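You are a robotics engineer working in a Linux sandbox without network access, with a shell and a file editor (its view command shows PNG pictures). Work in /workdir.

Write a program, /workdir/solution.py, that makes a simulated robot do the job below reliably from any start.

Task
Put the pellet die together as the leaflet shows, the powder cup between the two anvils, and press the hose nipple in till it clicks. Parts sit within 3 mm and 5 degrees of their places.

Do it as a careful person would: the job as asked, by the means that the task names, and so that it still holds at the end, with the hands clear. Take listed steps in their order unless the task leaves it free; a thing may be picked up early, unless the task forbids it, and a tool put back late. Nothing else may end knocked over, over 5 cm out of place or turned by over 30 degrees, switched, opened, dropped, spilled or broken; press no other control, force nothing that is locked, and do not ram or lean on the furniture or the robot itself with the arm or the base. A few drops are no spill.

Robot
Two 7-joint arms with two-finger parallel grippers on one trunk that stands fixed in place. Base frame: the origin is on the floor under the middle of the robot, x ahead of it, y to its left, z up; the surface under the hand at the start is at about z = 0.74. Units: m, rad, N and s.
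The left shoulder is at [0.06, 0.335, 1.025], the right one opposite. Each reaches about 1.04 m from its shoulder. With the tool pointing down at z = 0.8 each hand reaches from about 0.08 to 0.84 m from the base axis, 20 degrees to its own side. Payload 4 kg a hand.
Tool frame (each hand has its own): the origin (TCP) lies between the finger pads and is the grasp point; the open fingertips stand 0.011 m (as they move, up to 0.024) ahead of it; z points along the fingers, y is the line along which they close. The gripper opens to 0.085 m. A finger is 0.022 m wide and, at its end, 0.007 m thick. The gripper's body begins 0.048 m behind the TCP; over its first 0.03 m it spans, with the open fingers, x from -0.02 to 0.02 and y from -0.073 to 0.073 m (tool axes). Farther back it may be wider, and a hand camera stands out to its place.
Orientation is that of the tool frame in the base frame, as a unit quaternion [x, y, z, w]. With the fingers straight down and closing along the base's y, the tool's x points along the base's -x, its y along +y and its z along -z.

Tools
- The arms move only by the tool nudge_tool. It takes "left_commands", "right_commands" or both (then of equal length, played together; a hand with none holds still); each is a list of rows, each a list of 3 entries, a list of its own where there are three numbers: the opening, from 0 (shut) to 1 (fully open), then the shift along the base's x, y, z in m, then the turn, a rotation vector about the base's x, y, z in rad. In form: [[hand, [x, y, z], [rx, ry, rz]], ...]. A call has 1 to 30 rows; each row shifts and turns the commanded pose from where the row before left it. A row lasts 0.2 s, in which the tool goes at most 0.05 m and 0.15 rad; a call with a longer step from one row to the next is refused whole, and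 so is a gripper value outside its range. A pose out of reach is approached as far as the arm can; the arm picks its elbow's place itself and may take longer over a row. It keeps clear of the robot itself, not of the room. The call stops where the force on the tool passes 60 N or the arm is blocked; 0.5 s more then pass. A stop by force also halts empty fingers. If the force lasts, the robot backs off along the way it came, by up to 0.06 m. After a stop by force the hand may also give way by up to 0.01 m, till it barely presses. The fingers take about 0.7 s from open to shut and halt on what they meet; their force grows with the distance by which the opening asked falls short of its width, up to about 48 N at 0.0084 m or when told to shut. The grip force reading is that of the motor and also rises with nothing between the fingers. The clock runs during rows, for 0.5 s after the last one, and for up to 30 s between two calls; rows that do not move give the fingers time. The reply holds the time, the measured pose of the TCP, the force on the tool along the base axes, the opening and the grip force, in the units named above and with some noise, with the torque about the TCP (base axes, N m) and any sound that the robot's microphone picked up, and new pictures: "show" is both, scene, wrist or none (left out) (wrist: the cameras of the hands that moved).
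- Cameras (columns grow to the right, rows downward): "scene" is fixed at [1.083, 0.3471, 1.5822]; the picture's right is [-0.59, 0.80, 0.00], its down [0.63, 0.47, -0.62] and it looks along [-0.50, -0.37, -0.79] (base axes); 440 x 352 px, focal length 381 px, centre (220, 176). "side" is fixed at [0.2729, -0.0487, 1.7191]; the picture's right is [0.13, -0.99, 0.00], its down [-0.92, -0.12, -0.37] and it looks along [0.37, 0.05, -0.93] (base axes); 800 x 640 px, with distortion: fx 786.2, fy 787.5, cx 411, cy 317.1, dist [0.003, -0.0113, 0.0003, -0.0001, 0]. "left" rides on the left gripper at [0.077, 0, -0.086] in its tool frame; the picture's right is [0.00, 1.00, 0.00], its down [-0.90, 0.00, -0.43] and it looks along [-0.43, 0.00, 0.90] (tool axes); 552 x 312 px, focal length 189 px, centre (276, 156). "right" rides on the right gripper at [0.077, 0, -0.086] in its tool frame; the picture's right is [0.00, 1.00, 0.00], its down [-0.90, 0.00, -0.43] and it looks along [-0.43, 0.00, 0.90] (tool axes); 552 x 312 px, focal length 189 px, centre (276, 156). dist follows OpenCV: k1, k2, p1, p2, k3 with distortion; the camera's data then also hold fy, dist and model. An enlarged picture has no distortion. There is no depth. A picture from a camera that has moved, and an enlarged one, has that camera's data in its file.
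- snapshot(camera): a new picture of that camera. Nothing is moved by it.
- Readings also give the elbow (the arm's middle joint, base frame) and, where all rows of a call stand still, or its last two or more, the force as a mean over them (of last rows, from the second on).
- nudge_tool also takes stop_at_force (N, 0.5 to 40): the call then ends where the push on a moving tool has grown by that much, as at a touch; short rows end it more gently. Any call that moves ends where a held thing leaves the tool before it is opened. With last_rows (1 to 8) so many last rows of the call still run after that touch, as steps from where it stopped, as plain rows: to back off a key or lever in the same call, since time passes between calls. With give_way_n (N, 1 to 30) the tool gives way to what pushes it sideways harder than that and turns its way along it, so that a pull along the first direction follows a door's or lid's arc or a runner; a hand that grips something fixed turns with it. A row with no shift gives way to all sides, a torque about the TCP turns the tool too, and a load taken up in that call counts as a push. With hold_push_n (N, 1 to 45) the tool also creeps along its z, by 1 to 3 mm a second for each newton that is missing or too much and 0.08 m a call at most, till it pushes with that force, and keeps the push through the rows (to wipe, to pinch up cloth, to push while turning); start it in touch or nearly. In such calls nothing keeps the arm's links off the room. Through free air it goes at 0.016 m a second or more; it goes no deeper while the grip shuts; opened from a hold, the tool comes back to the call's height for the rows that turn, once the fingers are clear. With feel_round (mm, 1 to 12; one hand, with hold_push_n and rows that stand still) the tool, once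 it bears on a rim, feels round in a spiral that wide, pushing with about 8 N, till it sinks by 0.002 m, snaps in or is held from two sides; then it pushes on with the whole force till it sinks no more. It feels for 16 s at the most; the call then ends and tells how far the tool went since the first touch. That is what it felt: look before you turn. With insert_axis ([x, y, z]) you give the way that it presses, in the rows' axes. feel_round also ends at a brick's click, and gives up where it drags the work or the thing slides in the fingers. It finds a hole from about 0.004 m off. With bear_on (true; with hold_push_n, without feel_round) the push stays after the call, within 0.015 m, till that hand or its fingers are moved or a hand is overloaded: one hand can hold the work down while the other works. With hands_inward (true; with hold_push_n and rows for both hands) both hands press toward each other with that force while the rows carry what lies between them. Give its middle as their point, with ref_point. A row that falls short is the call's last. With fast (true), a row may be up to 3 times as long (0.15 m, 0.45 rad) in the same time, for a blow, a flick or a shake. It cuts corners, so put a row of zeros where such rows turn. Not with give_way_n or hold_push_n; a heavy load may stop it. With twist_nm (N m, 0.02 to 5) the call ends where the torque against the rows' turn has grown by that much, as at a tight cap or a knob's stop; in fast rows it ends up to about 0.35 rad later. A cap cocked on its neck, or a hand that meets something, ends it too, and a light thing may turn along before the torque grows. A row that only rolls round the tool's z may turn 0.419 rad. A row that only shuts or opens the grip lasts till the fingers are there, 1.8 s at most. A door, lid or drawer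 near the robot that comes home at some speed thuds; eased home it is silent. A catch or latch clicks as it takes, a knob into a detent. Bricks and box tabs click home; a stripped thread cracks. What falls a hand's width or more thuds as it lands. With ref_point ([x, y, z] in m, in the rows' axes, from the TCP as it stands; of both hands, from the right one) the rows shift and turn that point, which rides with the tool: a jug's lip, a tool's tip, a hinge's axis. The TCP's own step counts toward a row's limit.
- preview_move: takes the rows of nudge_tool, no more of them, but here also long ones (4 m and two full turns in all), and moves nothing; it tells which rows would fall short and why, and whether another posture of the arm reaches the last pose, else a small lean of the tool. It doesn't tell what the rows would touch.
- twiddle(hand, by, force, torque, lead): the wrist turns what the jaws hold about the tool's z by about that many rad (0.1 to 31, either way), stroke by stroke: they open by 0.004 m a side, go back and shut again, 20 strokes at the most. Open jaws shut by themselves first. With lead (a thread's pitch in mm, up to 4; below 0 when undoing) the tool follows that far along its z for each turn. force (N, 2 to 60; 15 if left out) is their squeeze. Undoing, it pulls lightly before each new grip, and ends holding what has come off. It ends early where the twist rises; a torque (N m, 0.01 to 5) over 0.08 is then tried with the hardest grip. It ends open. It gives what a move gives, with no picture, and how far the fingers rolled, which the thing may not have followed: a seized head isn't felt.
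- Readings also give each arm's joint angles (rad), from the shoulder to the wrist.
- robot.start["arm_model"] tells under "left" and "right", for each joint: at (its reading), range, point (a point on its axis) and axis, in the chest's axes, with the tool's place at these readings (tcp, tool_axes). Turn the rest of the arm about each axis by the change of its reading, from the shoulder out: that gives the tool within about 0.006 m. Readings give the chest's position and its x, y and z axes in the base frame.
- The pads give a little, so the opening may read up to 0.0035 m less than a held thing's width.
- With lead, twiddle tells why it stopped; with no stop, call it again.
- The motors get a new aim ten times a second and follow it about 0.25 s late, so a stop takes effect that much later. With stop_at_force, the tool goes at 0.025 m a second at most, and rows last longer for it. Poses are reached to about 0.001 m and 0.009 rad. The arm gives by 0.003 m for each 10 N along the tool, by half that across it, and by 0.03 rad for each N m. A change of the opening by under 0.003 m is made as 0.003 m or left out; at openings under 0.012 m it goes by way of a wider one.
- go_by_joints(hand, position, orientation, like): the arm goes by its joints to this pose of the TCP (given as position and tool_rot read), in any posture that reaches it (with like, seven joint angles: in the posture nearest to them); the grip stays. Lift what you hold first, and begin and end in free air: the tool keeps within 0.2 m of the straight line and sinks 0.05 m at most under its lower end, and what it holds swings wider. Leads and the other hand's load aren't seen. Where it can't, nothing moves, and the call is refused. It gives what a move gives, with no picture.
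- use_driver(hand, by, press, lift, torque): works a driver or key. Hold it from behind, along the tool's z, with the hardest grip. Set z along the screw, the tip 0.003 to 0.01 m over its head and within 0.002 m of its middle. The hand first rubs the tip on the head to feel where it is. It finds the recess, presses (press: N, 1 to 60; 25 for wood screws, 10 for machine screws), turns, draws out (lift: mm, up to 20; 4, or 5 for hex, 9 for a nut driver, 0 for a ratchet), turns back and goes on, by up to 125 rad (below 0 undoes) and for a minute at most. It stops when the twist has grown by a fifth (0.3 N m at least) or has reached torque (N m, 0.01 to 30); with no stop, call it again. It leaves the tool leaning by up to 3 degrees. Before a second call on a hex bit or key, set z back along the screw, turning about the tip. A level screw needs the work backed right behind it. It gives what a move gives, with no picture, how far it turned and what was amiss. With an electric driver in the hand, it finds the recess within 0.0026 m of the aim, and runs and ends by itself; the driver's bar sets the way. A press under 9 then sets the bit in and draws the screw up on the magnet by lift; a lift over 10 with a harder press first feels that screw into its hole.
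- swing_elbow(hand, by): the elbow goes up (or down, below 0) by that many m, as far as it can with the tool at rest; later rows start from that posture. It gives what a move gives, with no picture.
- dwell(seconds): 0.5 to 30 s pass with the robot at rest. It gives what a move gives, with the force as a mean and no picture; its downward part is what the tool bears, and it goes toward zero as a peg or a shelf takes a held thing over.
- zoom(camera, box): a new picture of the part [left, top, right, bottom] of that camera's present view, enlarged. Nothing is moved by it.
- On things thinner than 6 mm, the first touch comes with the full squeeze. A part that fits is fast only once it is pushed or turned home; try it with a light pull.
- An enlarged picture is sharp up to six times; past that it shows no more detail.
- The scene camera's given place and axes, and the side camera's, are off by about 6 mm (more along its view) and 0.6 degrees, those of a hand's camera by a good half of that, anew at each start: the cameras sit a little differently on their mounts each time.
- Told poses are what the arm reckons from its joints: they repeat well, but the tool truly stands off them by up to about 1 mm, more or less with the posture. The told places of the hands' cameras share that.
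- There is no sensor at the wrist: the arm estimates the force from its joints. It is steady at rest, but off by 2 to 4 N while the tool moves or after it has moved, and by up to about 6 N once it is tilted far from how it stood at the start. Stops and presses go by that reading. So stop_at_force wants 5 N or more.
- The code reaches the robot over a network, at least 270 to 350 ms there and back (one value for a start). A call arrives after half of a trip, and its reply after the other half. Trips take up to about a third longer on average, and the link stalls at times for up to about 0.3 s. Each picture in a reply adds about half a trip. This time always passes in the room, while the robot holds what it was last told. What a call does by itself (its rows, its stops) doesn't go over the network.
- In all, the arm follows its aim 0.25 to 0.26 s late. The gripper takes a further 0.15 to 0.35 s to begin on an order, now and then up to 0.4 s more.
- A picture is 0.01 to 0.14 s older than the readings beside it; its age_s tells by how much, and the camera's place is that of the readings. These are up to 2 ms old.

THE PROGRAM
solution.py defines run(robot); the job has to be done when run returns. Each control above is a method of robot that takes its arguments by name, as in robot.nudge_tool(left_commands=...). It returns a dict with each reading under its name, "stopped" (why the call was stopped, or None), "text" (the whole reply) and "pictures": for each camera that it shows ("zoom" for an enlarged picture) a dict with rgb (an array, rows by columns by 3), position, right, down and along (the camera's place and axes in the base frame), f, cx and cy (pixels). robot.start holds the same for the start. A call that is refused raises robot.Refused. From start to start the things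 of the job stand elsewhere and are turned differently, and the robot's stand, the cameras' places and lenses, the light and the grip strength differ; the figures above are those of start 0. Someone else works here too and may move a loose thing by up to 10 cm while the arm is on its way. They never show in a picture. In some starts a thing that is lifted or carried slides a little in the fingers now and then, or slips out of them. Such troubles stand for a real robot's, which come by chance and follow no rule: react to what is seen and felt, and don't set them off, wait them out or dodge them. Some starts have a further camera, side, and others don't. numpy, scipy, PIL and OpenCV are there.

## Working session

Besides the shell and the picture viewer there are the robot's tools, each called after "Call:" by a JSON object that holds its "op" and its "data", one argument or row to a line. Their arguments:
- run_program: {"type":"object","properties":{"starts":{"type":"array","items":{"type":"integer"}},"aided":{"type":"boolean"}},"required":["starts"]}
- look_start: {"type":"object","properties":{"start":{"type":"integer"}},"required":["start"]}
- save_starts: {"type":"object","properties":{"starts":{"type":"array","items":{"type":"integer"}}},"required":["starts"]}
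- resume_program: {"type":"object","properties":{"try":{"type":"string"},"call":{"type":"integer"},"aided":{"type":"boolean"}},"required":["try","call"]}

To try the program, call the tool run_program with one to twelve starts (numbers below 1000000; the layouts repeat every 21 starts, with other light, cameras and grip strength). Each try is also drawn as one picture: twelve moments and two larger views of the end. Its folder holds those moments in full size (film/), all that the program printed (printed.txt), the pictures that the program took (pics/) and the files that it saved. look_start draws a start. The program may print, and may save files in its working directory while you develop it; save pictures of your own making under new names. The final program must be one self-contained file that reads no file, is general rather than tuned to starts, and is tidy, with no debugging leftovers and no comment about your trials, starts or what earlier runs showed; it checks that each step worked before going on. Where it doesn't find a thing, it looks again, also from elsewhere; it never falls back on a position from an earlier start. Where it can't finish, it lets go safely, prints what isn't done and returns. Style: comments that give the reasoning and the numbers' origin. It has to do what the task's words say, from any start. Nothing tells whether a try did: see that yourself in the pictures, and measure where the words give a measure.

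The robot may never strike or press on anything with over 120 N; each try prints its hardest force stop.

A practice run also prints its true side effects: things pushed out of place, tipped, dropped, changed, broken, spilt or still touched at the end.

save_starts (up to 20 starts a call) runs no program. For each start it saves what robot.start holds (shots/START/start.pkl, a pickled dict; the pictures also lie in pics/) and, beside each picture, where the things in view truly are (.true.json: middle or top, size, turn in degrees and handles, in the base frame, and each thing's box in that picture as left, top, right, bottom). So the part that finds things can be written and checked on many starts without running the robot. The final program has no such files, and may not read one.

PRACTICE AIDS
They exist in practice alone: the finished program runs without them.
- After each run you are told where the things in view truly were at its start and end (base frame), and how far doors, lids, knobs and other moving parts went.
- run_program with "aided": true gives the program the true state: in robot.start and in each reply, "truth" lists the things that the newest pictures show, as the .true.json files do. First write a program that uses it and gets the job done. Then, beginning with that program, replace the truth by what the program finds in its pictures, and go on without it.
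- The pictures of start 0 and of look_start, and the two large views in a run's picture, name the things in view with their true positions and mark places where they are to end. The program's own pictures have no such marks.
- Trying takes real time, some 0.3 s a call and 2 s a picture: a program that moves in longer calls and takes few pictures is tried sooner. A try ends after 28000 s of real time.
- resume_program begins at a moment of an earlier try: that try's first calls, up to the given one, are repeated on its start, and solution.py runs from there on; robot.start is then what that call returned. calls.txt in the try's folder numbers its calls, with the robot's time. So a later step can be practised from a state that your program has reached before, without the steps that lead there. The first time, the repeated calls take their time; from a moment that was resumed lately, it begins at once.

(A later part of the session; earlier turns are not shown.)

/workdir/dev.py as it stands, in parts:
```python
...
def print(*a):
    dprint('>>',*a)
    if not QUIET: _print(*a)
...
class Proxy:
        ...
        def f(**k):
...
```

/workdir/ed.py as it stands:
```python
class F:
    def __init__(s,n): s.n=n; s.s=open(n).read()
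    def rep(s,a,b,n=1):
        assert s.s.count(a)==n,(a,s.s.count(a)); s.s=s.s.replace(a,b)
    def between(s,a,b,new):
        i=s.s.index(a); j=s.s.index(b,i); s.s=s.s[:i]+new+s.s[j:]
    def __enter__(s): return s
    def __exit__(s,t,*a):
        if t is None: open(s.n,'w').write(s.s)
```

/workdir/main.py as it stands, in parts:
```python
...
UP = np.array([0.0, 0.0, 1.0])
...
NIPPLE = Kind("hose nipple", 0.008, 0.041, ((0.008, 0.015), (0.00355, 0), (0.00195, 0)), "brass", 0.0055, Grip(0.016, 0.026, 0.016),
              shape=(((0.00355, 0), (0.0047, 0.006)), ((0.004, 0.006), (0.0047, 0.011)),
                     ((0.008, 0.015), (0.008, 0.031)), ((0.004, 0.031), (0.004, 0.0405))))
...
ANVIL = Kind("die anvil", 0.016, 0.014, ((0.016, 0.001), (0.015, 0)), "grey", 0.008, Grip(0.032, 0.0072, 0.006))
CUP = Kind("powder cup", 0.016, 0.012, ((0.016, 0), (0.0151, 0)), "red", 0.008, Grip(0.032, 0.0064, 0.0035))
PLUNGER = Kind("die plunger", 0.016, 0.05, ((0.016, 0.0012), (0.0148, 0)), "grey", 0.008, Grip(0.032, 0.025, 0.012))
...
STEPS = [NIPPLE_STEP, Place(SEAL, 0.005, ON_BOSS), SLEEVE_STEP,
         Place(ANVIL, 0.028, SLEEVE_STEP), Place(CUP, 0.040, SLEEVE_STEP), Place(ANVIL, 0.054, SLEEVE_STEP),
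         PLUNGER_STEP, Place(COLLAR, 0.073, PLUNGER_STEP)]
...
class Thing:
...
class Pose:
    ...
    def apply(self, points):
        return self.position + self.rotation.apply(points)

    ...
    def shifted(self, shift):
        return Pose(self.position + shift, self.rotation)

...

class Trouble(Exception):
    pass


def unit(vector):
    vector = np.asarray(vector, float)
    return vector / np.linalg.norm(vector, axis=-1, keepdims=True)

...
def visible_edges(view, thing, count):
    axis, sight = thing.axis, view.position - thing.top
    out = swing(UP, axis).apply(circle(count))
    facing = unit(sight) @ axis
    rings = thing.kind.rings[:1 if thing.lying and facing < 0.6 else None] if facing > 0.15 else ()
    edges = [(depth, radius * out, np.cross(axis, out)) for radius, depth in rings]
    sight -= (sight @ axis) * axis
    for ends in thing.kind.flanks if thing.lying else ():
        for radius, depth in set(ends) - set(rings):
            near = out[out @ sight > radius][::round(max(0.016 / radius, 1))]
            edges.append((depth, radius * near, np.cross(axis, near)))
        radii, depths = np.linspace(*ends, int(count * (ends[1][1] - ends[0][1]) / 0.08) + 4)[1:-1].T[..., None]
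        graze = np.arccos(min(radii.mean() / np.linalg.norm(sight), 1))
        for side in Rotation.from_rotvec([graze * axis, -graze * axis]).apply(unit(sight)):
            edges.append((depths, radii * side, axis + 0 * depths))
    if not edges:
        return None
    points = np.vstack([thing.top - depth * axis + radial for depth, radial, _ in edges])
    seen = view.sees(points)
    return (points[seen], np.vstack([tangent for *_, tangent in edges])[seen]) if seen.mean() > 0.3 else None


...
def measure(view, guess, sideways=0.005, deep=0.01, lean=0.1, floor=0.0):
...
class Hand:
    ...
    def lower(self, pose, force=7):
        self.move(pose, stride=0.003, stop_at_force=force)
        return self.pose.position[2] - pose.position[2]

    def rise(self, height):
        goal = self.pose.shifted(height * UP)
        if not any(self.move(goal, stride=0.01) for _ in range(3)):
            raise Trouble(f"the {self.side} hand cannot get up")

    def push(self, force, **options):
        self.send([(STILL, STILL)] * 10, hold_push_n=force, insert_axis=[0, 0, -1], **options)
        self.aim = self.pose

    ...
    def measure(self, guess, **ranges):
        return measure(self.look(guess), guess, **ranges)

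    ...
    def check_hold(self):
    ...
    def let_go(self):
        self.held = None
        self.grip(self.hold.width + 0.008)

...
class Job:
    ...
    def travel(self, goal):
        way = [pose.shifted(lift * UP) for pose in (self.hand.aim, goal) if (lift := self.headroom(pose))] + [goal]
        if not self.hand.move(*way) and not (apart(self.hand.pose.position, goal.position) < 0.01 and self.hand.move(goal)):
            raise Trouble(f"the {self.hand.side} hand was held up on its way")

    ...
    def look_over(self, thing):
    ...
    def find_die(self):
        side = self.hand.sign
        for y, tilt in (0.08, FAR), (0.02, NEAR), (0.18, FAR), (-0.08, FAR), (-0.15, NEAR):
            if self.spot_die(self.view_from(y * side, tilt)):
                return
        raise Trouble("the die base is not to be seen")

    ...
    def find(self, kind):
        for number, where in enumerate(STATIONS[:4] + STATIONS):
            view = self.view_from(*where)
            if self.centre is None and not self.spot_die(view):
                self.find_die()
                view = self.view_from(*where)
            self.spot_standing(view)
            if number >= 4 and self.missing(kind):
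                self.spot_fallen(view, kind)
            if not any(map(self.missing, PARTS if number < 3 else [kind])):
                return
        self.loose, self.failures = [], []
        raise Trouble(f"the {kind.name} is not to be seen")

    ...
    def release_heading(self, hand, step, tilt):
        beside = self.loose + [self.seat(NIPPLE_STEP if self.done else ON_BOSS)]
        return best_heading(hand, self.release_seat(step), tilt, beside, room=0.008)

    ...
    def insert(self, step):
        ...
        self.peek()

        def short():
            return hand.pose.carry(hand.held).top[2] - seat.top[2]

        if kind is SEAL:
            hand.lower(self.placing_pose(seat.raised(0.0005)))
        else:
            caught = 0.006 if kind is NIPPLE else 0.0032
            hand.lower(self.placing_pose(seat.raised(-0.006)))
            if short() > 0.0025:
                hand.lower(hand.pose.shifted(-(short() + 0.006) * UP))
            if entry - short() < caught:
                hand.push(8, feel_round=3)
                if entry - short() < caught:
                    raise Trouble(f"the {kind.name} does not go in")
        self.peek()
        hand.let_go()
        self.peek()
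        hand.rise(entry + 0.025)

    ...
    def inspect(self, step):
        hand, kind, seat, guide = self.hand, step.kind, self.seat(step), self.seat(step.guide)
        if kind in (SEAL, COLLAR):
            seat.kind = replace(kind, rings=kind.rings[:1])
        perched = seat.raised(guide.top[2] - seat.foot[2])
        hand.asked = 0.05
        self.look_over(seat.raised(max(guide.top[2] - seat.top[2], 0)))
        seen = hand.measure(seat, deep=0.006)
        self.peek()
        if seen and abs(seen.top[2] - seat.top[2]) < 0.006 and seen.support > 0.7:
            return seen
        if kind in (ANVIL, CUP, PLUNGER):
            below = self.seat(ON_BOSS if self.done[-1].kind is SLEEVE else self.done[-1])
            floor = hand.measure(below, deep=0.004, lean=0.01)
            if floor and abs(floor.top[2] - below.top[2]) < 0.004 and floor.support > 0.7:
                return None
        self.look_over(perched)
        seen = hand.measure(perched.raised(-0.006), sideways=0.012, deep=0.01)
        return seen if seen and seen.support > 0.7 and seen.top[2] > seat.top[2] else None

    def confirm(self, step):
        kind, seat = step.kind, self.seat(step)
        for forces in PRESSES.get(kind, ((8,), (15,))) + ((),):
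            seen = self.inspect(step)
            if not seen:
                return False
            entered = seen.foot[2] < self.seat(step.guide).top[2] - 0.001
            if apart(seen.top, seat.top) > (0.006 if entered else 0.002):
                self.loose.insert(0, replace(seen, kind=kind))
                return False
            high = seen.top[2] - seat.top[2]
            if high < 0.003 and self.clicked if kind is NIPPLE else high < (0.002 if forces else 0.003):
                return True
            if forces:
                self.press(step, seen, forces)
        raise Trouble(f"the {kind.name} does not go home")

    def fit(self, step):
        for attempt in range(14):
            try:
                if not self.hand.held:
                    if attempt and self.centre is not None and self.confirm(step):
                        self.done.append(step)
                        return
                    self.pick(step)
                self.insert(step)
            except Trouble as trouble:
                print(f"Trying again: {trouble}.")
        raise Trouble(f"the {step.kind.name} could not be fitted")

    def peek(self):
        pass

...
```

View /workdir/v/a.png

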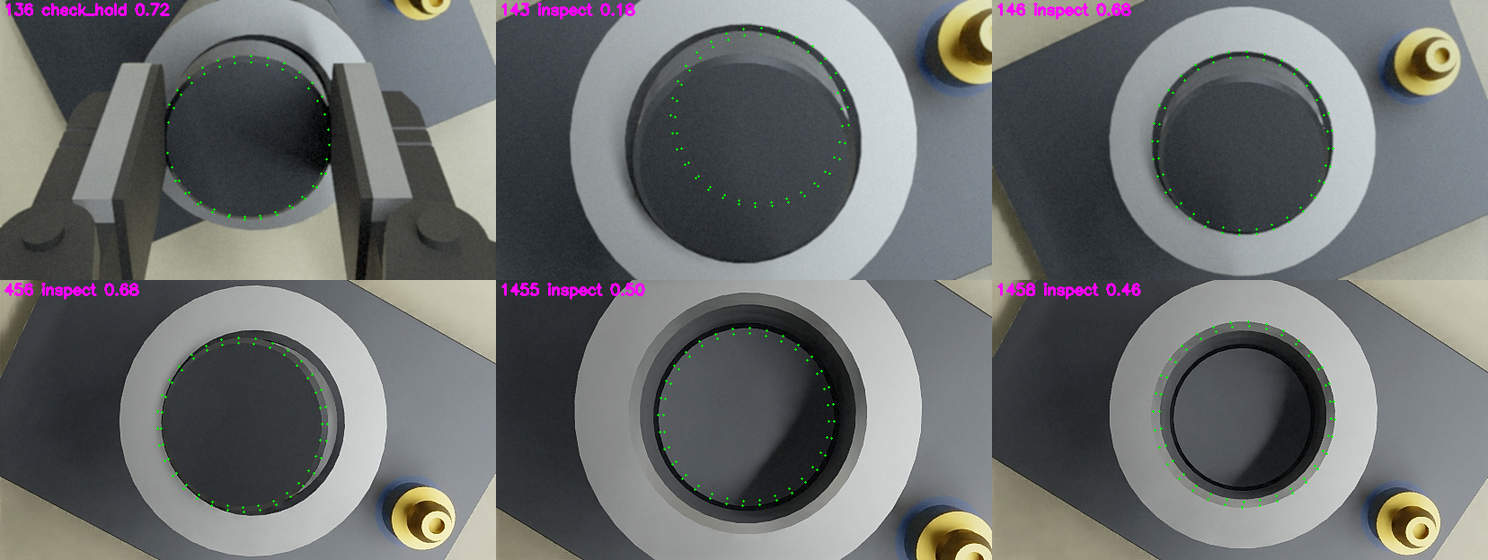

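```bash
cd /workdir && python3 - <<'EOF'
from ed import F
with F('main.py') as f:
    f.rep('''class Trouble(Exception):
    pass
''','''class Trouble(Exception):
    pass


class NotFound(Trouble):
    pass
''')
    f.rep('raise Trouble("the die base is not to be seen")','raise NotFound("the die base is not to be seen")')
    f.rep('raise Trouble(f"the {kind.name} is not to be seen")','raise NotFound(f"the {kind.name} is not to be seen")')
    f.rep('''        for attempt in range(14):
''','''        vain_searches = 0
        for attempt in range(14):
''')
    f.rep('''            except Trouble as trouble:
                print(f"Trying again''','''            except Trouble as trouble:
                if (vain_searches := vain_searches + isinstance(trouble, NotFound)) == 3:
                    raise
                print(f"Trying again''')
    f.rep('''        if kind in (ANVIL, CUP, PLUNGER):
            below''','''        enough = 0.7
        if kind in (ANVIL, CUP, PLUNGER):
            below''')
    f.rep('''                return None
        self.look_over(perched)''','''                return None
            enough = 0.55
        self.look_over(perched)''')
    f.rep('return seen if seen and seen.support > 0.7 and seen.top[2] > seat.top[2] else None','return seen if seen and seen.support > enough and seen.top[2] > seat.top[2] else None')
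    f.rep('''        raise Trouble(f"the {kind.name} does not go home")''','''        if seen.support < 0.7:
            return False
        raise Trouble(f"the {kind.name} does not go home")''')
EOF
cat > scen6.py <<'EOF'

_ins=Job.insert; _S={}
def _insert(job,step):
    k=[i for i,s in enumerate(STEPS) if s is step][0]
    if k in _S['drop']:
        _S['drop'].remove(k); rng=_S['rng']; h=job.hand; pp=job.placing_pose
        a=rng.uniform(0,6.28); tilt=Rotation.from_rotvec(np.radians(rng.uniform(12,22))*np.array([np.cos(a),np.sin(a),0]))
        guide=job.seat(step.guide); _,h.heading=job.release_heading(h,step,h.tilt); job.look_over(guide); h.check_hold()
        seen=h.measure(guide,sideways=0.006,deep=0.006,lean=0.01)
        seat=Thing(step.kind,seen.top+step.kind.height*UP,UP); pose=pp(seat)
        pose=Pose(seen.top+tilt.apply(pose.position-seen.top),tilt*pose.rotation)
        job.travel(pose.shifted(0.012*UP)); h.lower(pose.shifted(-0.004*UP)); h.let_go(); job.peek(); h.rise(0.03)
        return
    _ins(job,step)
Job.insert=_insert
_run2=run
def run(robot):
    _S['rng']=rng=np.random.default_rng(round(robot.start['right_position'][0]*1e4))
    _S['drop']=[3,4,5]
    del STEPS[6:]
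    _run2(robot)
EOF
python3 - <<'EOF'
from ed import F
with F('/workdir/main.py') as f:
    f.rep('''            caught = 0.006 if kind is NIPPLE else 0.0032
''','')
    f.rep('''            if entry - short() < caught:
                hand.push(8, feel_round=3)
                if entry - short() < caught:
''','''            if short() > max(0.0025, entry - 0.006):
                hand.push(8, feel_round=3)
                if entry - short() < (0.006 if kind is NIPPLE else 0.0032):
''')
EOF
cat main.py dev.py scen6.py > solution.py
```

```text
(no output)
```

Call:
{"op": "run_program", "data": {
  "starts": [104,97,99,101],
  "aided": true
}}

```text
start 104: the program ran to its end; ended at 563 s after 374 calls; force stops 0; side effects: none; picture: runs/034_start104/film.png
truly, at the start (base frame, m): die base middle [0.687, 0.108, 0.758], turned -86.0 degrees; base seal middle [0.653, 0.327, 0.756], turned -89.0 degrees; die sleeve middle [0.629, 0.43, 0.775], turned -65.0 degrees; sealing collar middle [0.623, 0.224, 0.745], turned 81.0 degrees; die anvil middle [0.661, -0.115, 0.753], turned -85.0 degrees; die anvil middle [0.727, -0.187, 0.753], turned -85.0 degrees; garnet powder cup middle [0.66, -0.192, 0.752], turned -85.0 degrees; die plunger middle [0.581, 0.082, 0.765], turned -127.0 degrees; hose nipple middle [0.721, -0.112, 0.77], turned -85.0 degrees; anvil board middle [0.719, -0.152, 0.75], turned -85.0 degrees
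truly, at the end (base frame, m): die base middle [0.687, 0.108, 0.758], turned -86.0 degrees; base seal middle [0.687, 0.107, 0.764], turned -67.0 degrees; die sleeve middle [0.687, 0.108, 0.796], turned -95.0 degrees; sealing collar middle [0.624, 0.224, 0.745], turned 82.0 degrees; die anvil middle [0.687, 0.109, 0.783], turned -69.0 degrees; die anvil middle [0.688, 0.108, 0.809], turned -59.0 degrees; garnet powder cup middle [0.688, 0.108, 0.796], turned -63.0 degrees; die plunger middle [0.558, -0.009, 0.765], turned -120.0 degrees; hose nipple middle [0.69, 0.058, 0.773], turned -72.0 degrees; sleeve board middle [0.704, 0.36, 0.747], turned -89.0 degrees; anvil board middle [0.719, -0.152, 0.75], turned -85.0 degrees
Trying again: the die anvil is no longer where it was.
  lies [('anvil', [0.661, -0.115, 0.753], 0), ('anvil', [0.727, -0.187, 0.753], 0)]
Trying again: the fingers did not close on the die anvil alone.
  lies [('anvil', [0.661, -0.115, 0.753], 0), ('anvil', [0.727, -0.187, 0.753], 0)]
Trying again: the die anvil does not go home.
Trying again: the right hand was held up on its way.
Trying again: the fingers did not close on the die anvil alone.
  lies [('anvil', [0.687, 0.108, 0.783], 0), ('anvil', [0.727, -0.187, 0.753], 0)]
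Trying again: the fingers met something beside the die anvil.
  lies [('anvil', [0.687, 0.108, 0.783], 0), ('anvil', [0.727, -0.187, 0.753], 0)]
Trying again: the fingers did not close on the die anvil alone.
  lies [('anvil', [0.687, 0.108, 0.783], 0), ('anvil', [0.727, -0.187, 0.753], 0)]
Trying again: the fingers did not close on the die anvil alone.
  lies [('anvil', [0.687, 0.108, 0.783], 0), ('anvil', [0.727, -0.187, 0.753], 0)]
Trying again: the fingers did not close on the die anvil alone.
  lies [('anvil', [0.687, 0.108, 0.783], 0), ('anvil', [0.727, -0.187, 0.753], 0)]
Trying again: the fingers did not close on the die anvil alone.
  lies [('anvil', [0.687, 0.108, 0.783], 0), ('anvil', [0.727, -0.187, 0.753], 0)]

start 97: the program ran to its end; ended at 653 s after 417 calls; force stops 0; side effects: none; picture: runs/034_start97/film.png
truly, at the start (base frame, m): die base middle [0.663, 0.069, 0.758], turned -97.0 degrees; base seal middle [0.642, 0.319, 0.756], turned -86.0 degrees; die sleeve middle [0.784, 0.153, 0.769], turned -110.0 degrees; sealing collar middle [0.684, 0.218, 0.745], turned 48.0 degrees; die anvil middle [0.669, -0.097, 0.753], turned 14.0 degrees; die anvil middle [0.715, -0.185, 0.753], turned -90.0 degrees; garnet powder cup middle [0.648, -0.185, 0.752], turned -90.0 degrees; die plunger middle [0.61, -0.036, 0.765], turned -1.0 degrees; hose nipple middle [0.715, -0.11, 0.77], turned -90.0 degrees; anvil board middle [0.71, -0.15, 0.75], turned -90.0 degrees; sleeve board middle [0.692, 0.354, 0.747], turned -86.0 degrees
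truly, at the end (base frame, m): die base middle [0.663, 0.069, 0.758], turned -97.0 degrees; base seal middle [0.664, 0.069, 0.765], turned -127.0 degrees; die sleeve middle [0.675, 0.079, 0.8], turned -120.0 degrees; sealing collar middle [0.684, 0.218, 0.745], turned 48.0 degrees; die anvil middle [0.682, 0.084, 0.829], turned 1.0 degrees; die anvil middle [0.46, 0.0, 0.747], turned 124.0 degrees; garnet powder cup middle [0.67, -0.205, 0.752], turned -71.0 degrees; die plunger middle [0.61, -0.036, 0.765], turned -1.0 degrees; hose nipple middle [0.657, 0.02, 0.773], turned -78.0 degrees; sleeve board middle [0.691, 0.351, 0.747], turned -86.0 degrees; anvil board middle [0.712, -0.152, 0.75], turned -91.0 degrees
Trying again: the fingers did not close on the die anvil alone.
  lies [('anvil', [0.669, -0.097, 0.753], 0), ('anvil', [0.715, -0.185, 0.753], 0)]
Trying again: the die anvil has slipped out of the fingers.
  lies [('anvil', [0.663, 0.069, 0.827], 87), ('anvil', [0.715, -0.185, 0.753], 0)]
Trying again: the fingers did not close on the die anvil alone.
  lies [('anvil', [0.663, 0.069, 0.827], 89), ('anvil', [0.715, -0.185, 0.753], 0)]
Trying again: the right hand was held up on its way.
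Trying again: the die anvil has slipped out of the fingers.
  lies [('anvil', [0.682, 0.084, 0.829], 77), ('anvil', [0.701, -0.132, 0.753], 180)]
Trying again: the fingers did not close on the die anvil alone.
  lies [('anvil', [0.682, 0.084, 0.829], 77), ('anvil', [0.701, -0.132, 0.753], 180)]
Trying again: the die base is not to be seen.
Trying again: the die anvil has slipped out of the fingers.
  lies [('anvil', [0.682, 0.084, 0.829], 77), ('anvil', [0.67, -0.249, 0.747], 0)]
Trying again: the fingers did not close on the die anvil alone.
Trying again: the right hand was held up on its way.
Trying again: the right hand was held up on its way.
  lies [('anvil', [0.682, 0.084, 0.829], 77), ('anvil', [0.67, -0.249, 0.747], 0)]
Trying again: the fingers did not close on the die anvil alone.
  lies [('anvil', [0.682, 0.084, 0.829], 77), ('anvil', [0.671, -0.245, 0.747], 0)]
Trying again: the fingers did not close on the die anvil alone.
  lies [('anvil', [0.682, 0.084, 0.829], 77), ('anvil', [0.671, -0.245, 0.747], 0)]
Trying again: the die base is not to be seen.
Not finished: the die anvil could not be fitted. Still to be fitted: die anvil, powder cup, die anvil.

start 99: the program ran to its end; ended at 578 s after 374 calls; force stops 0; side effects: none; picture: runs/034_start99/film.png
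truly, at the start (base frame, m): die base middle [0.707, 0.111, 0.758], turned -128.0 degrees; base seal middle [0.67, 0.299, 0.756], turned -82.0 degrees; die sleeve middle [0.5, 0.261, 0.769], turned 112.0 degrees; sealing collar middle [0.801, 0.391, 0.751], turned 122.0 degrees; die anvil middle [0.655, -0.108, 0.753], turned -90.0 degrees; die anvil middle [0.715, -0.185, 0.753], turned -90.0 degrees; garnet powder cup middle [0.666, -0.178, 0.752], turned -108.0 degrees; die plunger middle [0.687, -0.277, 0.765], turned 172.0 degrees; hose nipple middle [0.715, -0.11, 0.77], turned -90.0 degrees; sleeve board middle [0.717, 0.337, 0.747], turned -82.0 degrees; anvil board middle [0.71, -0.15, 0.75], turned -90.0 degrees
truly, at the end (base frame, m): die base middle [0.707, 0.111, 0.758], turned -128.0 degrees; base seal middle [0.707, 0.111, 0.764], turned -120.0 degrees; die sleeve middle [0.707, 0.111, 0.796], turned 106.0 degrees; sealing collar middle [0.8, 0.388, 0.751], turned 121.0 degrees; die anvil middle [0.707, 0.112, 0.783], turned -69.0 degrees; die anvil middle [0.461, -0.001, 0.747], turned -60.0 degrees; garnet powder cup middle [0.707, 0.112, 0.796], turned -93.0 degrees; die plunger middle [0.7, 0.106, 0.839], turned 80.0 degrees; hose nipple middle [0.676, 0.071, 0.773], turned -72.0 degrees; sleeve board middle [0.715, 0.334, 0.747], turned -83.0 degrees; anvil board middle [0.71, -0.15, 0.75], turned -90.0 degrees
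Trying again: the die sleeve has slipped out of the fingers.
  lies [('sleeve', [0.51, 0.28, 0.769], 0)]
Trying again: the die anvil does not go home.
Trying again: the powder cup has slipped out of the fingers.
  lies [('cup', [0.668, -0.18, 0.752], 0)]
Trying again: the right hand was held up on its way.
Trying again: the die anvil has slipped out of the fingers.
  lies [('anvil', [0.707, 0.111, 0.783], 0), ('anvil', [0.712, -0.19, 0.753], 0)]
Trying again: the right hand was held up on its way.
  lies [('anvil', [0.706, 0.111, 0.783], 0), ('anvil', [0.712, -0.19, 0.753], 0)]
Trying again: the die base is not to be seen.
Trying again: the die base is not to be seen.
Not finished: the die base is not to be seen. Still to be fitted: die anvil.

start 101: the program ran to its end; ended at 451 s after 296 calls; force stops 0; side effects: none; picture: runs/034_start101/film.png
truly, at the start (base frame, m): die base middle [0.684, 0.068, 0.758], turned -92.0 degrees; base seal middle [0.653, 0.325, 0.756], turned -71.0 degrees; die sleeve middle [0.549, 0.187, 0.769], turned -159.0 degrees; sealing collar middle [0.692, 0.194, 0.745], turned -95.0 degrees; die anvil middle [0.655, -0.108, 0.753], turned -90.0 degrees; die anvil middle [0.715, -0.185, 0.753], turned -90.0 degrees; garnet powder cup middle [0.648, -0.185, 0.752], turned -90.0 degrees; die plunger middle [0.796, -0.008, 0.765], turned -123.0 degrees; hose nipple middle [0.715, -0.11, 0.77], turned -90.0 degrees; anvil board middle [0.71, -0.15, 0.75], turned -90.0 degrees; sleeve board middle [0.692, 0.373, 0.747], turned -71.0 degrees
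truly, at the end (base frame, m): die base middle [0.684, 0.068, 0.758], turned -92.0 degrees; base seal middle [0.684, 0.067, 0.764], turned -100.0 degrees; die sleeve middle [0.684, 0.068, 0.796], turned -165.0 degrees; sealing collar middle [0.7, 0.196, 0.745], turned -96.0 degrees; die anvil middle [0.684, 0.068, 0.783], turned -76.0 degrees; die anvil middle [0.684, 0.068, 0.809], turned -74.0 degrees; garnet powder cup middle [0.684, 0.067, 0.796], turned -75.0 degrees; die plunger middle [0.796, -0.008, 0.765], turned -123.0 degrees; hose nipple middle [0.682, 0.018, 0.773], turned -79.0 degrees; sleeve board middle [0.691, 0.373, 0.747], turned -71.0 degrees; anvil board middle [0.71, -0.15, 0.75], turned -90.0 degrees
Trying again: the fingers did not close on the die anvil alone.
  lies [('anvil', [0.655, -0.108, 0.753], 0), ('anvil', [0.715, -0.185, 0.753], 0)]
Trying again: the fingers did not close on the die anvil alone.
  lies [('anvil', [0.684, 0.068, 0.783], 0), ('anvil', [0.715, -0.185, 0.753], 0)]
Trying again: the fingers did not close on the die anvil alone.
  lies [('anvil', [0.684, 0.068, 0.783], 0), ('anvil', [0.715, -0.185, 0.753], 0)]
Trying again: the fingers did not close on the die anvil alone.
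  lies [('anvil', [0.684, 0.068, 0.783], 0), ('anvil', [0.715, -0.185, 0.753], 0)]
Trying again: the fingers did not close on the die anvil alone.
  lies [('anvil', [0.684, 0.068, 0.783], 0), ('anvil', [0.715, -0.185, 0.753], 0)]
Trying again: the fingers did not close on the die anvil alone.
  lies [('anvil', [0.684, 0.068, 0.783], 0), ('anvil', [0.715, -0.185, 0.753], 0)]
Trying again: the fingers did not close on the die anvil alone.
  lies [('anvil', [0.684, 0.068, 0.783], 0), ('anvil', [0.715, -0.185, 0.753], 0)]
```

```bash
cd /workdir && ./lg 034_start101 | awk '/PLAN die anvil/{p=1} p' | grep -v "examine\|ANY" | head -52 | cut -c1-170
```

```text
PLAN die anvil left [-12.  16.]  
#110 t163.9 l n5 ask44.0  [0.6362 0.2088 0.8624] F [-0.3 -0.1 -1.6] o 0.0445 g 0.0 
#111 MEAS aim_at anvil ok sup 0.84 top [0.6903 0.1956 0.7664] d [  4.5  -4.5 -13.2] lean 5.4 err [ 35.8 303.1   6.4] tt 0
#112 t166.5 l n6 ask44.0  [0.6866 0.1971 0.7994] F [0.0 0.1 -0.6] o 0.0445 g 0.0 
#113 MEAS aim_at anvil ok sup 0.65 top [0.694  0.1948 0.7613] d [ 3.7 -0.8 -5.1] lean 4.7 err [ 38.4 302.7   1.3] tt 0
#114 t170.0 l n8 ask44.0 {'saf': 8} [0.6943 0.1952 0.7787] F [1.1 0.1 -1.5] o 0.0445 g 0.1 
#115 t171.4 l n1 ask26.0  [0.6945 0.1953 0.7792] F [1.1 0.1 -2.3] o 0.0262 g 0.1 
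#116 t172.8 l n1 ask44.0  [0.6945 0.1953 0.7792] F [1.2 0.0 -2.3] o 0.0445 g 0.0 
>> Trying again: the fingers did not close on the die anvil alone.
#117 t175.2 l n8 ask50.0  [0.6345 0.0765 0.8713] F [-0.2 0.3 -1.9] o 0.0505 g 0.0 
#118 MEAS inspect anvil ok sup 0.64 top [0.6836 0.0683 0.7865] d [ 0.1 -0.2 -2.6] lean 5.0 err [ 28.  176.5  26.5] tt 0
PEEK 118 []
#119 MEAS inspect base ok sup 0.95 top [0.6834 0.0682 0.7747] d [-0.  -0.3 -0.4] lean 0.1 err [-0.6  0.3 -1.3] tt 0
#120 t179.0 l n9 ask85.0  [0.5954 0.2508 1.0596] F [2.9 -0.1 -3.3] o 0.0851 g 0.0 
>>   lies [('anvil' [0.655 -0.108 0.753] 0) ('anvil' [0.715 -0.185 0.753] 0)]
PLAN die anvil left [-37.  16.]  
#123 t183.7 l n13 ask44.0  [0.6118 -0.08 0.8618] F [-0.1 1.4 -2.8] o 0.0441 g 0.0 
#124 MEAS aim_at anvil ok sup 1.00 top [ 0.6547 -0.1072  0.7588] d [0.6 0.5 0.9] lean 1.3 err [-0.4  1.  -1.2] tt 0
#125 t186.4 l n6 ask44.0  [0.6541 -0.1067 0.7926] F [-0.1 0.6 -1.9] o 0.0441 g 0.1 
#126 MEAS aim_at anvil ok sup 0.89 top [ 0.6546 -0.1074  0.7589] d [-0.1 -0.2  0.1] lean 0.3 err [-0.4  0.6 -1.1] tt 0
#127 t188.9 l n6 ask44.0 {'saf': 8} [0.6542 -0.1068 0.7776] F [-0.3 0.5 -1.2] o 0.0441 g 0.1 
#128 t190.5 l n1 ask26.0  [0.6542 -0.1067 0.7777] F [-0.2 0.5 -1.1] o 0.0315 g 25.4 
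#129 t191.9 l n3 ask26.0  [0.654 -0.1066 0.7999] F [0.0 -0.2 -5.4] o 0.0315 g 26.1 
#130 MEAS check_hold anvil ok sup 0.98 top [ 0.6545 -0.1074  0.7815] d [0.4 0.2 0.3] lean 0.3 err [-0.5  0.7 -0.5] tt 0
#131 t195.3 l n10 ask26.0  [0.6357 0.0862 0.8713] F [-0.8 -0.6 -2.4] o 0.0315 g 25.2 
#132 MEAS check_hold anvil ok sup 0.82 top [0.6362 0.0863 0.8524] d [-0.   0.  -0.1] lean 0.3 err [-0.8  0.4 -0.6] tt 0
#133 MEAS _insert sleeve ok sup 0.98 top [0.6836 0.0684 0.8241] d [ 0.1 -0.1  0. ] lean 0.0 err [-0.4  0.4 -0.9] tt 0
#134 t198.1 l n4 ask26.0  [0.6722 0.075 0.8657] F [1.3 -0.7 -2.0] o 0.0315 g 26.1 
#135 t200.1 l n6 ask26.0 {'saf': 7} [0.674 0.0743 0.8513] F [2.0 -1.9 0.1] o 0.0315 g 25.7 
#136 t201.5 l n1 ask40.0  [0.673 0.076 0.8499] F [0.8 -0.9 -0.6] o 0.0399 g 0.1 
PEEK 136 [('anvil' [0.684 0.068 0.826] 19)]
#137 t203.1 l n3 ask40.0  [0.6726 0.0769 0.8804] F [0.3 0.8 -2.1] o 0.0399 g 0.1 
#138 t204.6 l n3 ask50.0  [0.6362 0.0863 0.8722] F [1.7 0.6 -1.1] o 0.0502 g 0.0 
#139 MEAS inspect anvil NO sup 0.20 top [0.6862 0.064  0.7967] d [ 2.7 -4.5  7.6] lean 20.8 err [  3.5  -6.1 -35.9] tt 19
PEEK 139 [('anvil' [0.684 0.068 0.826] 19)]
#140 MEAS inspect base NO sup 0.14 top [0.6859 0.0623 0.7729] d [ 2.4 -6.2 -2.2] lean 0.0 err [ 1.9 -5.7 -3.1] tt 0
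#141 t206.9 l n1 ask50.0  [0.6359 0.0858 0.8851] F [0.8 1.2 -2.1] o 0.0502 g 0.1 
#142 MEAS inspect anvil ok sup 0.70 top [0.683  0.0688 0.8419] d [-0.5  0.3  9.8] lean 5.3 err [-0.4  0.6  8.9] tt 19
SQUARE left [-103.    0.]
#143 t212.1 l n11 ask0.0  [0.6973 0.1441 0.9069] F [0.0 -0.8 -1.7] o 0.0 g 32.3 
#144 MEAS press anvil ok sup 0.71 top [0.6837 0.0693 0.8423] d [0.7 0.4 0.4] lean 6.5 err [0.4 0.9 9.3] tt 19
#145 t214.2 l n3 ask0.0  [0.6839 0.0702 0.8754] F [0.8 -0.4 -0.7] o 0.0 g 32.1 
#146 t215.2 l n1 ask0.0  [0.6843 0.069 0.8756] F [0.2 -0.4 -0.8] o 0.0 g 31.8 
#147 t216.2 l n1 ask0.0  [0.6843 0.0691 0.8756] F [0.2 -0.3 -0.9] o 0.0 g 31.7 
#148 t217.3 l n1 ask0.0  [0.6843 0.0691 0.8756] F [0.1 -0.3 -0.9] o 0.0 g 32.0 
#149 t219.1 l n5 ask0.0 {'saf': 6} [0.6832 0.0691 0.8615] F [0.0 0.0 -0.4] o 0.0 g 32.2 
#150 t221.9 l n10 ask0.0 {'hold_push_n': 8 'give_way_n': 3} [0.6843 0.0689 0.858] F [-1.2 0.4 6.4] o 0.0 g 31.8 
#151 t223.7 l n5 ask0.0  [0.6831 0.069 0.8933] F [0.4 0.5 -1.9] o 0.0 g 32.0 
#152 t224.7 l n1 ask0.0  [0.6843 0.0697 0.897] F [-0.6 -0.3 -2.4] o 0.0 g 32.0 
#153 t226.1 l n3 ask50.0  [0.6981 0.1428 0.8889] F [0.2 -1.0 -1.8] o 0.0505 g 0.1 
#154 MEAS inspect anvil NO sup 0.17 top [0.6791 0.0656 0.7938] d [-4.4 -2.9  4.7] lean 17.6 err [ -6.4  -3.9 -38.9] tt 16
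PEEK 154 [('anvil' [0.684 0.068 0.826] 16)]
```

```bash
cd /workdir && for s in 104 97 99; do echo == $s; ./lg 034_start$s | awk '/PLAN die anvil/{p=1} p' | grep -E "PLAN|PEEK|inspect|SQU|>> Try|hold_push|aim_at" | head -44 | cut -c1-150; done
```

```text
== 104
PLAN die anvil left [-26.  16.]  
#121 MEAS aim_at anvil NO sup 0.05 top [0.5775 0.0794 0.7709] d [-1.5  1.8 -9.1] lean 5.4 err [-83.8 194.9  11. ] tt 0
>> Trying again: the die anvil is no longer where it was.
#123 MEAS inspect anvil ok sup 0.59 top [0.687  0.108  0.7874] d [ 0.1  0.  -2.4] lean 8.0 err [ 25.3 223.6  27.5] tt 0
PEEK 123 []
#124 MEAS inspect base ok sup 0.91 top [0.6868 0.1081 0.7753] d [-0.1  0.1 -0.5] lean 0.4 err [-0.2  0.3 -0.7] tt 0
PLAN die anvil left [-11.  16.]  
#136 MEAS aim_at anvil ok sup 0.86 top [0.6226 0.2244 0.7658] d [  0.8  -1.6 -14.2] lean 3.8 err [-38.5 339.    5.8] tt 0
#138 MEAS aim_at anvil ok sup 0.57 top [0.6263 0.2238 0.7605] d [ 3.7 -0.6 -5.3] lean 2.8 err [-34.4 338.8   0.5] tt 0
>> Trying again: the fingers did not close on the die anvil alone.
#143 MEAS inspect anvil ok sup 0.57 top [0.6868 0.1082 0.7873] d [-0.1  0.2 -2.6] lean 5.4 err [ 26.3 222.8  27.3] tt 0
PEEK 143 []
#144 MEAS inspect base ok sup 0.91 top [0.6868 0.108  0.7753] d [-0.1 -0.  -0.6] lean 0.3 err [-0.2  0.1 -0.7] tt 0
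PLAN die anvil left [-37.  16.]  
#150 MEAS aim_at anvil ok sup 1.00 top [ 0.6604 -0.1149  0.7593] d [0.6 2.3 0.1] lean 1.3 err [-0.7  0.3 -0.7] tt 0
#152 MEAS aim_at anvil ok sup 0.80 top [ 0.6606 -0.1151  0.759 ] d [ 0.1 -0.2 -0.3] lean 0.7 err [-0.5 -0.  -1. ] tt 0
PEEK 162 [('anvil' [0.687 0.108 0.826] 17)]
#165 MEAS inspect anvil NO sup 0.20 top [0.6845 0.1044 0.7976] d [-2.4 -3.6  7.7] lean 13.6 err [ -3.1  -5.1 -35.3] tt 17
PEEK 165 [('anvil' [0.687 0.108 0.826] 17)]
#166 MEAS inspect base NO sup 0.15 top [0.6896 0.1018 0.7788] d [ 2.7 -6.3  3. ] lean 0.0 err [ 2.6 -6.2  2.8] tt 0
#168 MEAS inspect anvil ok sup 0.66 top [0.6868 0.1082 0.8422] d [-0.1  0.2  9.4] lean 6.8 err [0.5 0.6 9.3] tt 17
SQUARE left [-60.   0.]
#174 t271.7 l n10 ask0.0 {'hold_push_n': 8 'give_way_n': 3} [0.6878 0.1076 0.8578] F [-0.3 -0.5 7.9] o 0.0 g 38.3 
#178 MEAS inspect anvil NO sup 0.17 top [0.6851 0.1037 0.7951] d [-1.8 -4.3  5.3] lean 18.5 err [ -3.3  -6.  -37.5] tt 15
PEEK 178 [('anvil' [0.687 0.108 0.826] 15)]
#179 MEAS inspect base NO sup 0.12 top [0.6913 0.1055 0.7703] d [ 4.4 -2.5 -5.5] lean 0.0 err [ 4.3 -2.5 -5.7] tt 0
#181 MEAS inspect anvil ok sup 0.90 top [0.6851 0.1075 0.8319] d [-1.8 -0.5 -1. ] lean 14.5 err [-0.4  0.4 -0.9] tt 15
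SQUARE left [-60.   0.]
#187 t288.8 l n10 ask0.0 {'hold_push_n': 15 'give_way_n': 3} [0.6849 0.1072 0.8571] F [-1.0 0.1 15.3] o 0.0 g 38.5 
#191 MEAS inspect anvil NO sup 0.17 top [0.6822 0.1096 0.7993] d [-4.7  1.6  9.5] lean 19.1 err [ -7.1   1.9 -33.3] tt 15
PEEK 191 [('anvil' [0.687 0.108 0.826] 15)]
#192 MEAS inspect base NO sup 0.11 top [0.6849 0.1017 0.7788] d [-2.  -6.3  3. ] lean 0.0 err [-2.1 -6.3  2.8] tt 0
#194 MEAS inspect anvil ok sup 0.85 top [0.6852 0.1076 0.832 ] d [-1.7 -0.4 -0.8] lean 14.8 err [-0.3  0.5 -0.8] tt 15
>> Trying again: the die anvil does not go home.
#196 MEAS inspect anvil NO sup 0.19 top [0.6857 0.1034 0.7944] d [-1.2 -4.6  4.6] lean 18.8 err [ -1.3  -6.8 -38.2] tt 15
PEEK 196 [('anvil' [0.687 0.108 0.826] 15)]
#197 MEAS inspect base NO sup 0.12 top [0.6911 0.1054 0.7706] d [ 4.2 -2.7 -5.2] lean 0.0 err [ 4.1 -2.6 -5.4] tt 0
#199 MEAS inspect anvil ok sup 0.85 top [0.6853 0.1073 0.832 ] d [-1.6 -0.7 -0.8] lean 14.7 err [-0.2  0.3 -0.8] tt 15
SQUARE left [-60.   0.]
#207 t312.0 l n10 ask0.0 {'hold_push_n': 8 'give_way_n': 3} [0.6852 0.1073 0.8572] F [-1.3 1.1 7.7] o 0.0 g 36.5 
#211 MEAS inspect anvil NO sup 0.17 top [0.6855 0.1039 0.795 ] d [-1.4 -4.1  5.2] lean 12.6 err [ -1.8  -5.6 -37.8] tt 15
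PEEK 211 [('anvil' [0.687 0.108 0.826] 15)]
#212 MEAS inspect base NO sup 0.14 top [0.6847 0.1013 0.7728] d [-2.2 -6.7 -3.1] lean 0.0 err [-2.3 -6.7 -3.2] tt 0
#214 MEAS inspect anvil ok sup 0.64 top [0.687  0.1084 0.8421] d [0.1 0.4 9.3] lean 6.0 err [0.7 0.4 9.2] tt 15
== 97
PLAN die anvil left [-11.  16.]  
#115 MEAS aim_at anvil ok sup 0.99 top [0.6835 0.2167 0.7664] d [  4.2  -1.7 -13.6] lean 4.3 err [ 14.9 313.4   6.4] tt 0
#117 MEAS aim_at anvil ok sup 0.66 top [0.6867 0.216  0.7615] d [ 3.3 -0.7 -4.8] lean 4.9 err [ 17.1 313.    1.6] tt 0
>> Trying again: the fingers did not close on the die anvil alone.
#122 MEAS inspect anvil ok sup 0.59 top [0.6627 0.0674 0.7882] d [ 0.1 -0.6 -1.8] lean 6.9 err [ -6.7 165.1  28.3] tt 0
PEEK 122 []
#123 MEAS inspect base ok sup 0.92 top [0.663  0.0677 0.7752] d [ 0.3 -0.3 -0.8] lean 0.2 err [-0.1 -1.4 -0.8] tt 0
PLAN die anvil left [-35.  16.]  
#128 MEAS aim_at anvil ok sup 1.00 top [ 0.6685 -0.0981  0.7596] d [0.9 0.2 1.4] lean 1.1 err [-0.5 -1.  -0.4] tt 0
#130 MEAS aim_at anvil ok sup 0.94 top [ 0.6684 -0.0983  0.7598] d [-0.1 -0.1  0.1] lean 0.1 err [-0.6 -1.3 -0.2] tt 0
>> Trying again: the die anvil has slipped out of the fingers.
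#140 MEAS inspect anvil NO sup 0.27 top [0.6574 0.0668 0.797 ] d [-5.3 -1.2  7. ] lean 17.4 err [ -7.7  -2.2 -36.7] tt 76
PEEK 140 [('anvil' [0.663 0.069 0.827] 76)]
#141 MEAS inspect base NO sup 0.20 top [0.6628 0.068  0.7774] d [0.1 0.  1.4] lean 0.0 err [-0.2 -1.   1.4] tt 0
#143 MEAS inspect anvil ok sup 0.63 top [0.6623 0.0675 0.8426] d [-0.4 -0.5  9.6] lean 4.3 err [-0.3 -1.2  8.6] tt 76
SQUARE left [-54.   0.]
#148 t232.8 l n10 ask0.0 {'hold_push_n': 8 'give_way_n': 3} [0.6621 0.0666 0.8669] F [-1.2 -0.1 8.0] o 0.0 g 41.9 
#152 MEAS inspect anvil NO sup 0.28 top [0.6619 0.0681 0.7884] d [-0.7  0.1 -1.6] lean 5.8 err [ -0.5  -1.4 -45.6] tt 81
PEEK 152 [('anvil' [0.663 0.069 0.827] 81)]
#153 MEAS inspect base NO sup 0.30 top [0.662  0.0681 0.7769] d [-0.7  0.1  0.9] lean 0.1 err [-1.  -0.9  0.9] tt 0
#155 MEAS inspect anvil ok sup 0.67 top [0.6618 0.0681 0.8428] d [-0.9  0.1  9.8] lean 4.3 err [-1.7 -1.1  8.8] tt 81
SQUARE left [-64.   0.]
#163 t253.7 l n10 ask0.0 {'hold_push_n': 15 'give_way_n': 3} [0.6627 0.0654 0.8662] F [-2.1 -1.0 14.7] o 0.0 g 41.9 
#167 MEAS inspect anvil NO sup 0.29 top [0.6619 0.0681 0.7881] d [-0.8  0.2 -1.9] lean 5.3 err [ -0.5  -1.2 -45.9] tt 87
PEEK 167 [('anvil' [0.663 0.069 0.827] 87)]
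#168 MEAS inspect base NO sup 0.43 top [0.662  0.0683 0.776 ] d [-0.7  0.3 -0. ] lean 0.1 err [-1.  -0.7 -0. ] tt 0
#170 MEAS inspect anvil ok sup 0.62 top [0.6623 0.0677 0.8426] d [-0.4 -0.3  9.6] lean 3.0 err [-1.  -1.4  8.6] tt 87
PLAN die anvil left [-53.  16.]  
#182 MEAS aim_at anvil ok sup 0.98 top [0.6833 0.2168 0.7668] d [  3.9  -1.5 -13.1] lean 4.3 err [ 20.7 147.6 -67.2] tt 87
#184 MEAS aim_at anvil ok sup 0.67 top [0.6851 0.2139 0.7619] d [ 1.8 -3.  -4.9] lean 3.6 err [ 21.9 145.3 -72.1] tt 87
>> Trying again: the fingers did not close on the die anvil alone.
#189 MEAS inspect anvil NO sup 0.33 top [0.6623 0.0682 0.7879] d [-0.4  0.2 -2.1] lean 5.2 err [ -0.3  -1.3 -46.1] tt 87
PEEK 189 [('anvil' [0.663 0.069 0.827] 87)]
#190 MEAS inspect base NO sup 0.46 top [0.6624 0.068  0.7759] d [-0.3  0.  -0.1] lean 0.1 err [-0.6 -1.  -0.1] tt 0
#192 MEAS inspect anvil ok sup 0.60 top [0.6621 0.0676 0.8426] d [-0.5 -0.4  9.6] lean 2.2 err [-0.6 -1.5  8.6] tt 87
SQUARE left [6. 0.]
#197 t306.7 l n10 ask0.0 {'hold_push_n': 8 'give_way_n': 3} [0.6628 0.0661 0.8663] F [-1.0 -0.6 7.5] o 0.0 g 41.5 
#201 MEAS inspect anvil NO sup 0.30 top [0.6577 0.0718 0.7942] d [-4.9  3.9  4.2] lean 16.1 err [ -3.6   1.9 -39.5] tt 89
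PEEK 201 [('anvil' [0.663 0.069 0.827] 89)]
#202 MEAS inspect base NO sup 0.48 top [0.6629 0.0674 0.7754] d [ 0.2 -0.6 -0.6] lean 0.0 err [-0.1 -1.6 -0.6] tt 0
#204 MEAS inspect anvil ok sup 0.65 top [0.6628 0.0674 0.8426] d [ 0.1 -0.6  9.6] lean 3.0 err [-0.6 -1.7  8.6] tt 89
SQUARE left [-74.   0.]
#212 t329.6 l n10 ask0.0 {'hold_push_n': 15 'give_way_n': 3} [0.6628 0.0676 0.866] F [-3.3 0.8 15.8] o 0.0 g 41.7 
#216 MEAS inspect anvil NO sup 0.34 top [0.662  0.0681 0.788 ] d [-0.7  0.1 -2. ] lean 0.7 err [ -0.9  -0.9 -46. ] tt 89
== 99
PLAN die anvil left [-37.  16.]  
#141 MEAS aim_at anvil ok sup 1.00 top [ 0.6552 -0.106   0.7595] d [1.2 0.  0. ] lean 1.0 err [ 0.2  2.1 -0.5] tt 0
#143 MEAS aim_at anvil ok sup 0.91 top [ 0.6548 -0.1063  0.7594] d [-0.4 -0.3 -0.2] lean 0.2 err [-0.2  1.7 -0.6] tt 0
PEEK 153 [('anvil' [0.707 0.111 0.826] 17)]
#156 MEAS inspect anvil NO sup 0.17 top [0.7086 0.1081 0.7976] d [ 2.2 -4.7  8.2] lean 20.0 err [  2.   -5.2 -34.9] tt 17
PEEK 156 [('anvil' [0.707 0.111 0.826] 17)]
#157 MEAS inspect base NO sup 0.11 top [0.7015 0.1092 0.7733] d [-5.  -3.7 -2.1] lean 0.0 err [-5.5 -1.8 -2.7] tt 0
#159 MEAS inspect anvil ok sup 0.90 top [0.7092 0.1125 0.8322] d [ 2.8 -0.4 -0.2] lean 17.3 err [ 0.2  2.  -0.5] tt 17
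SQUARE left [-99.   0.]
#166 t262.6 l n10 ask0.0 {'hold_push_n': 8 'give_way_n': 3} [0.7111 0.1121 0.8564] F [1.8 -0.5 7.9] o 0.0 g 48.3 
#170 MEAS inspect anvil NO sup 0.14 top [0.7024 0.1122 0.7947] d [-4.  -0.7  5.3] lean 18.1 err [ -6.7   0.8 -37.9] tt 15
PEEK 170 [('anvil' [0.707 0.111 0.826] 15)]
#171 MEAS inspect base NO sup 0.14 top [0.7023 0.1182 0.7728] d [-4.2  5.3 -2.7] lean 0.0 err [-4.7  7.2 -3.2] tt 0
#173 MEAS inspect anvil ok sup 0.93 top [0.71   0.1122 0.8322] d [ 3.6 -0.7 -0.2] lean 15.3 err [ 1.2  1.4 -0.5] tt 15
SQUARE left [-99.   0.]
#179 t281.8 l n10 ask0.0 {'hold_push_n': 15 'give_way_n': 3} [0.7101 0.1116 0.8566] F [-0.4 2.2 14.5] o 0.0 g 47.8 
#183 MEAS inspect anvil NO sup 0.18 top [0.7017 0.112  0.7945] d [-4.7 -0.9  5.1] lean 8.4 err [ -4.6   0.3 -38.4] tt 16
PEEK 183 [('anvil' [0.707 0.111 0.826] 16)]
#184 MEAS inspect base NO sup 0.15 top [0.7033 0.1175 0.7818] d [-3.1  4.7  6.3] lean 0.0 err [-3.7  6.6  5.8] tt 0
#186 MEAS inspect anvil ok sup 0.94 top [0.71   0.1119 0.8321] d [ 3.6 -1.  -0.3] lean 15.9 err [ 1.1  1.1 -0.7] tt 16
>> Trying again: the die anvil does not go home.
#188 MEAS inspect anvil NO sup 0.18 top [0.7019 0.1124 0.7938] d [-4.5 -0.5  4.3] lean 1.7 err [ -4.9   1.4 -39.2] tt 16
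PEEK 188 [('anvil' [0.707 0.111 0.826] 16)]
#189 MEAS inspect base NO sup 0.12 top [0.7025 0.1175 0.7824] d [-3.9  4.7  6.9] lean 0.0 err [-4.5  6.5  6.4] tt 0
#191 MEAS inspect anvil ok sup 0.90 top [0.7102 0.1121 0.832 ] d [ 3.8 -0.8 -0.4] lean 16.0 err [ 1.3  1.4 -0.7] tt 16
SQUARE left [-99.   0.]
#197 t302.6 l n10 ask0.0 {'hold_push_n': 8 'give_way_n': 3} [0.71 0.1113 0.8568] F [-0.2 2.3 7.8] o 0.0 g 48.2 
#201 MEAS inspect anvil NO sup 0.16 top [0.7033 0.1168 0.7972] d [-3.1  3.9  7.8] lean 15.6 err [ -2.8   4.1 -35.6] tt 14
PEEK 201 [('anvil' [0.707 0.111 0.826] 14)]
#202 MEAS inspect base NO sup 0.14 top [0.7021 0.1164 0.7801] d [-4.4  3.5  4.7] lean 0.0 err [-4.9  5.4  4.1] tt 0
#204 MEAS inspect anvil ok sup 0.93 top [0.71   0.1123 0.832 ] d [ 3.6 -0.6 -0.4] lean 14.1 err [ 1.3  1.5 -0.7] tt 14
SQUARE left [-99.   0.]
#211 t321.8 l n10 ask0.0 {'hold_push_n': 15 'give_way_n': 3} [0.7085 0.1116 0.8135] F [-2.0 0.0 4.4] o 0.0 g 49.9 
#214 MEAS inspect anvil ok sup 1.00 top [0.7076 0.1125 0.7898] d [ 1.2 -0.4  0.3] lean 0.3 err [ 0.6  1.4 -0.2] tt 0
PEEK 214 [('anvil' [0.707 0.111 0.783] 0)]
PLAN powder cup left [-40.  20.]  
#216 MEAS aim_at cup ok sup 1.00 top [ 0.6661 -0.176   0.7583] d [ 1.2  0.2 -1.2] lean 1.0 err [0.2 1.9 0.3] tt 0
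#218 MEAS aim_at cup ok sup 0.99 top [ 0.6665 -0.1762  0.7577] d [ 0.4 -0.2 -0.5] lean 0.4 err [ 0.5  1.8 -0.3] tt 0
>> Trying again: the powder cup has slipped out of the fingers.
#223 MEAS inspect cup ok sup 0.66 top [0.7066 0.1135 0.7941] d [ 0.2  0.7 -7.3] lean 13.9 err [ 38.2 292.1  36.2] tt 0
PEEK 223 []
#224 MEAS inspect anvil ok sup 1.00 top [0.707  0.1132 0.7894] d [0.6 0.3 0. ] lean 0.1 err [ 0.   2.2 -0.6] tt 0
PLAN powder cup right [15. 20.]  
#232 MEAS aim_at cup ok sup 1.00 top [ 0.6679 -0.179   0.759 ] d [ 0.3 -1.  -0.8] lean 0.8 err [-0.1  1.   1. ] tt 0
```

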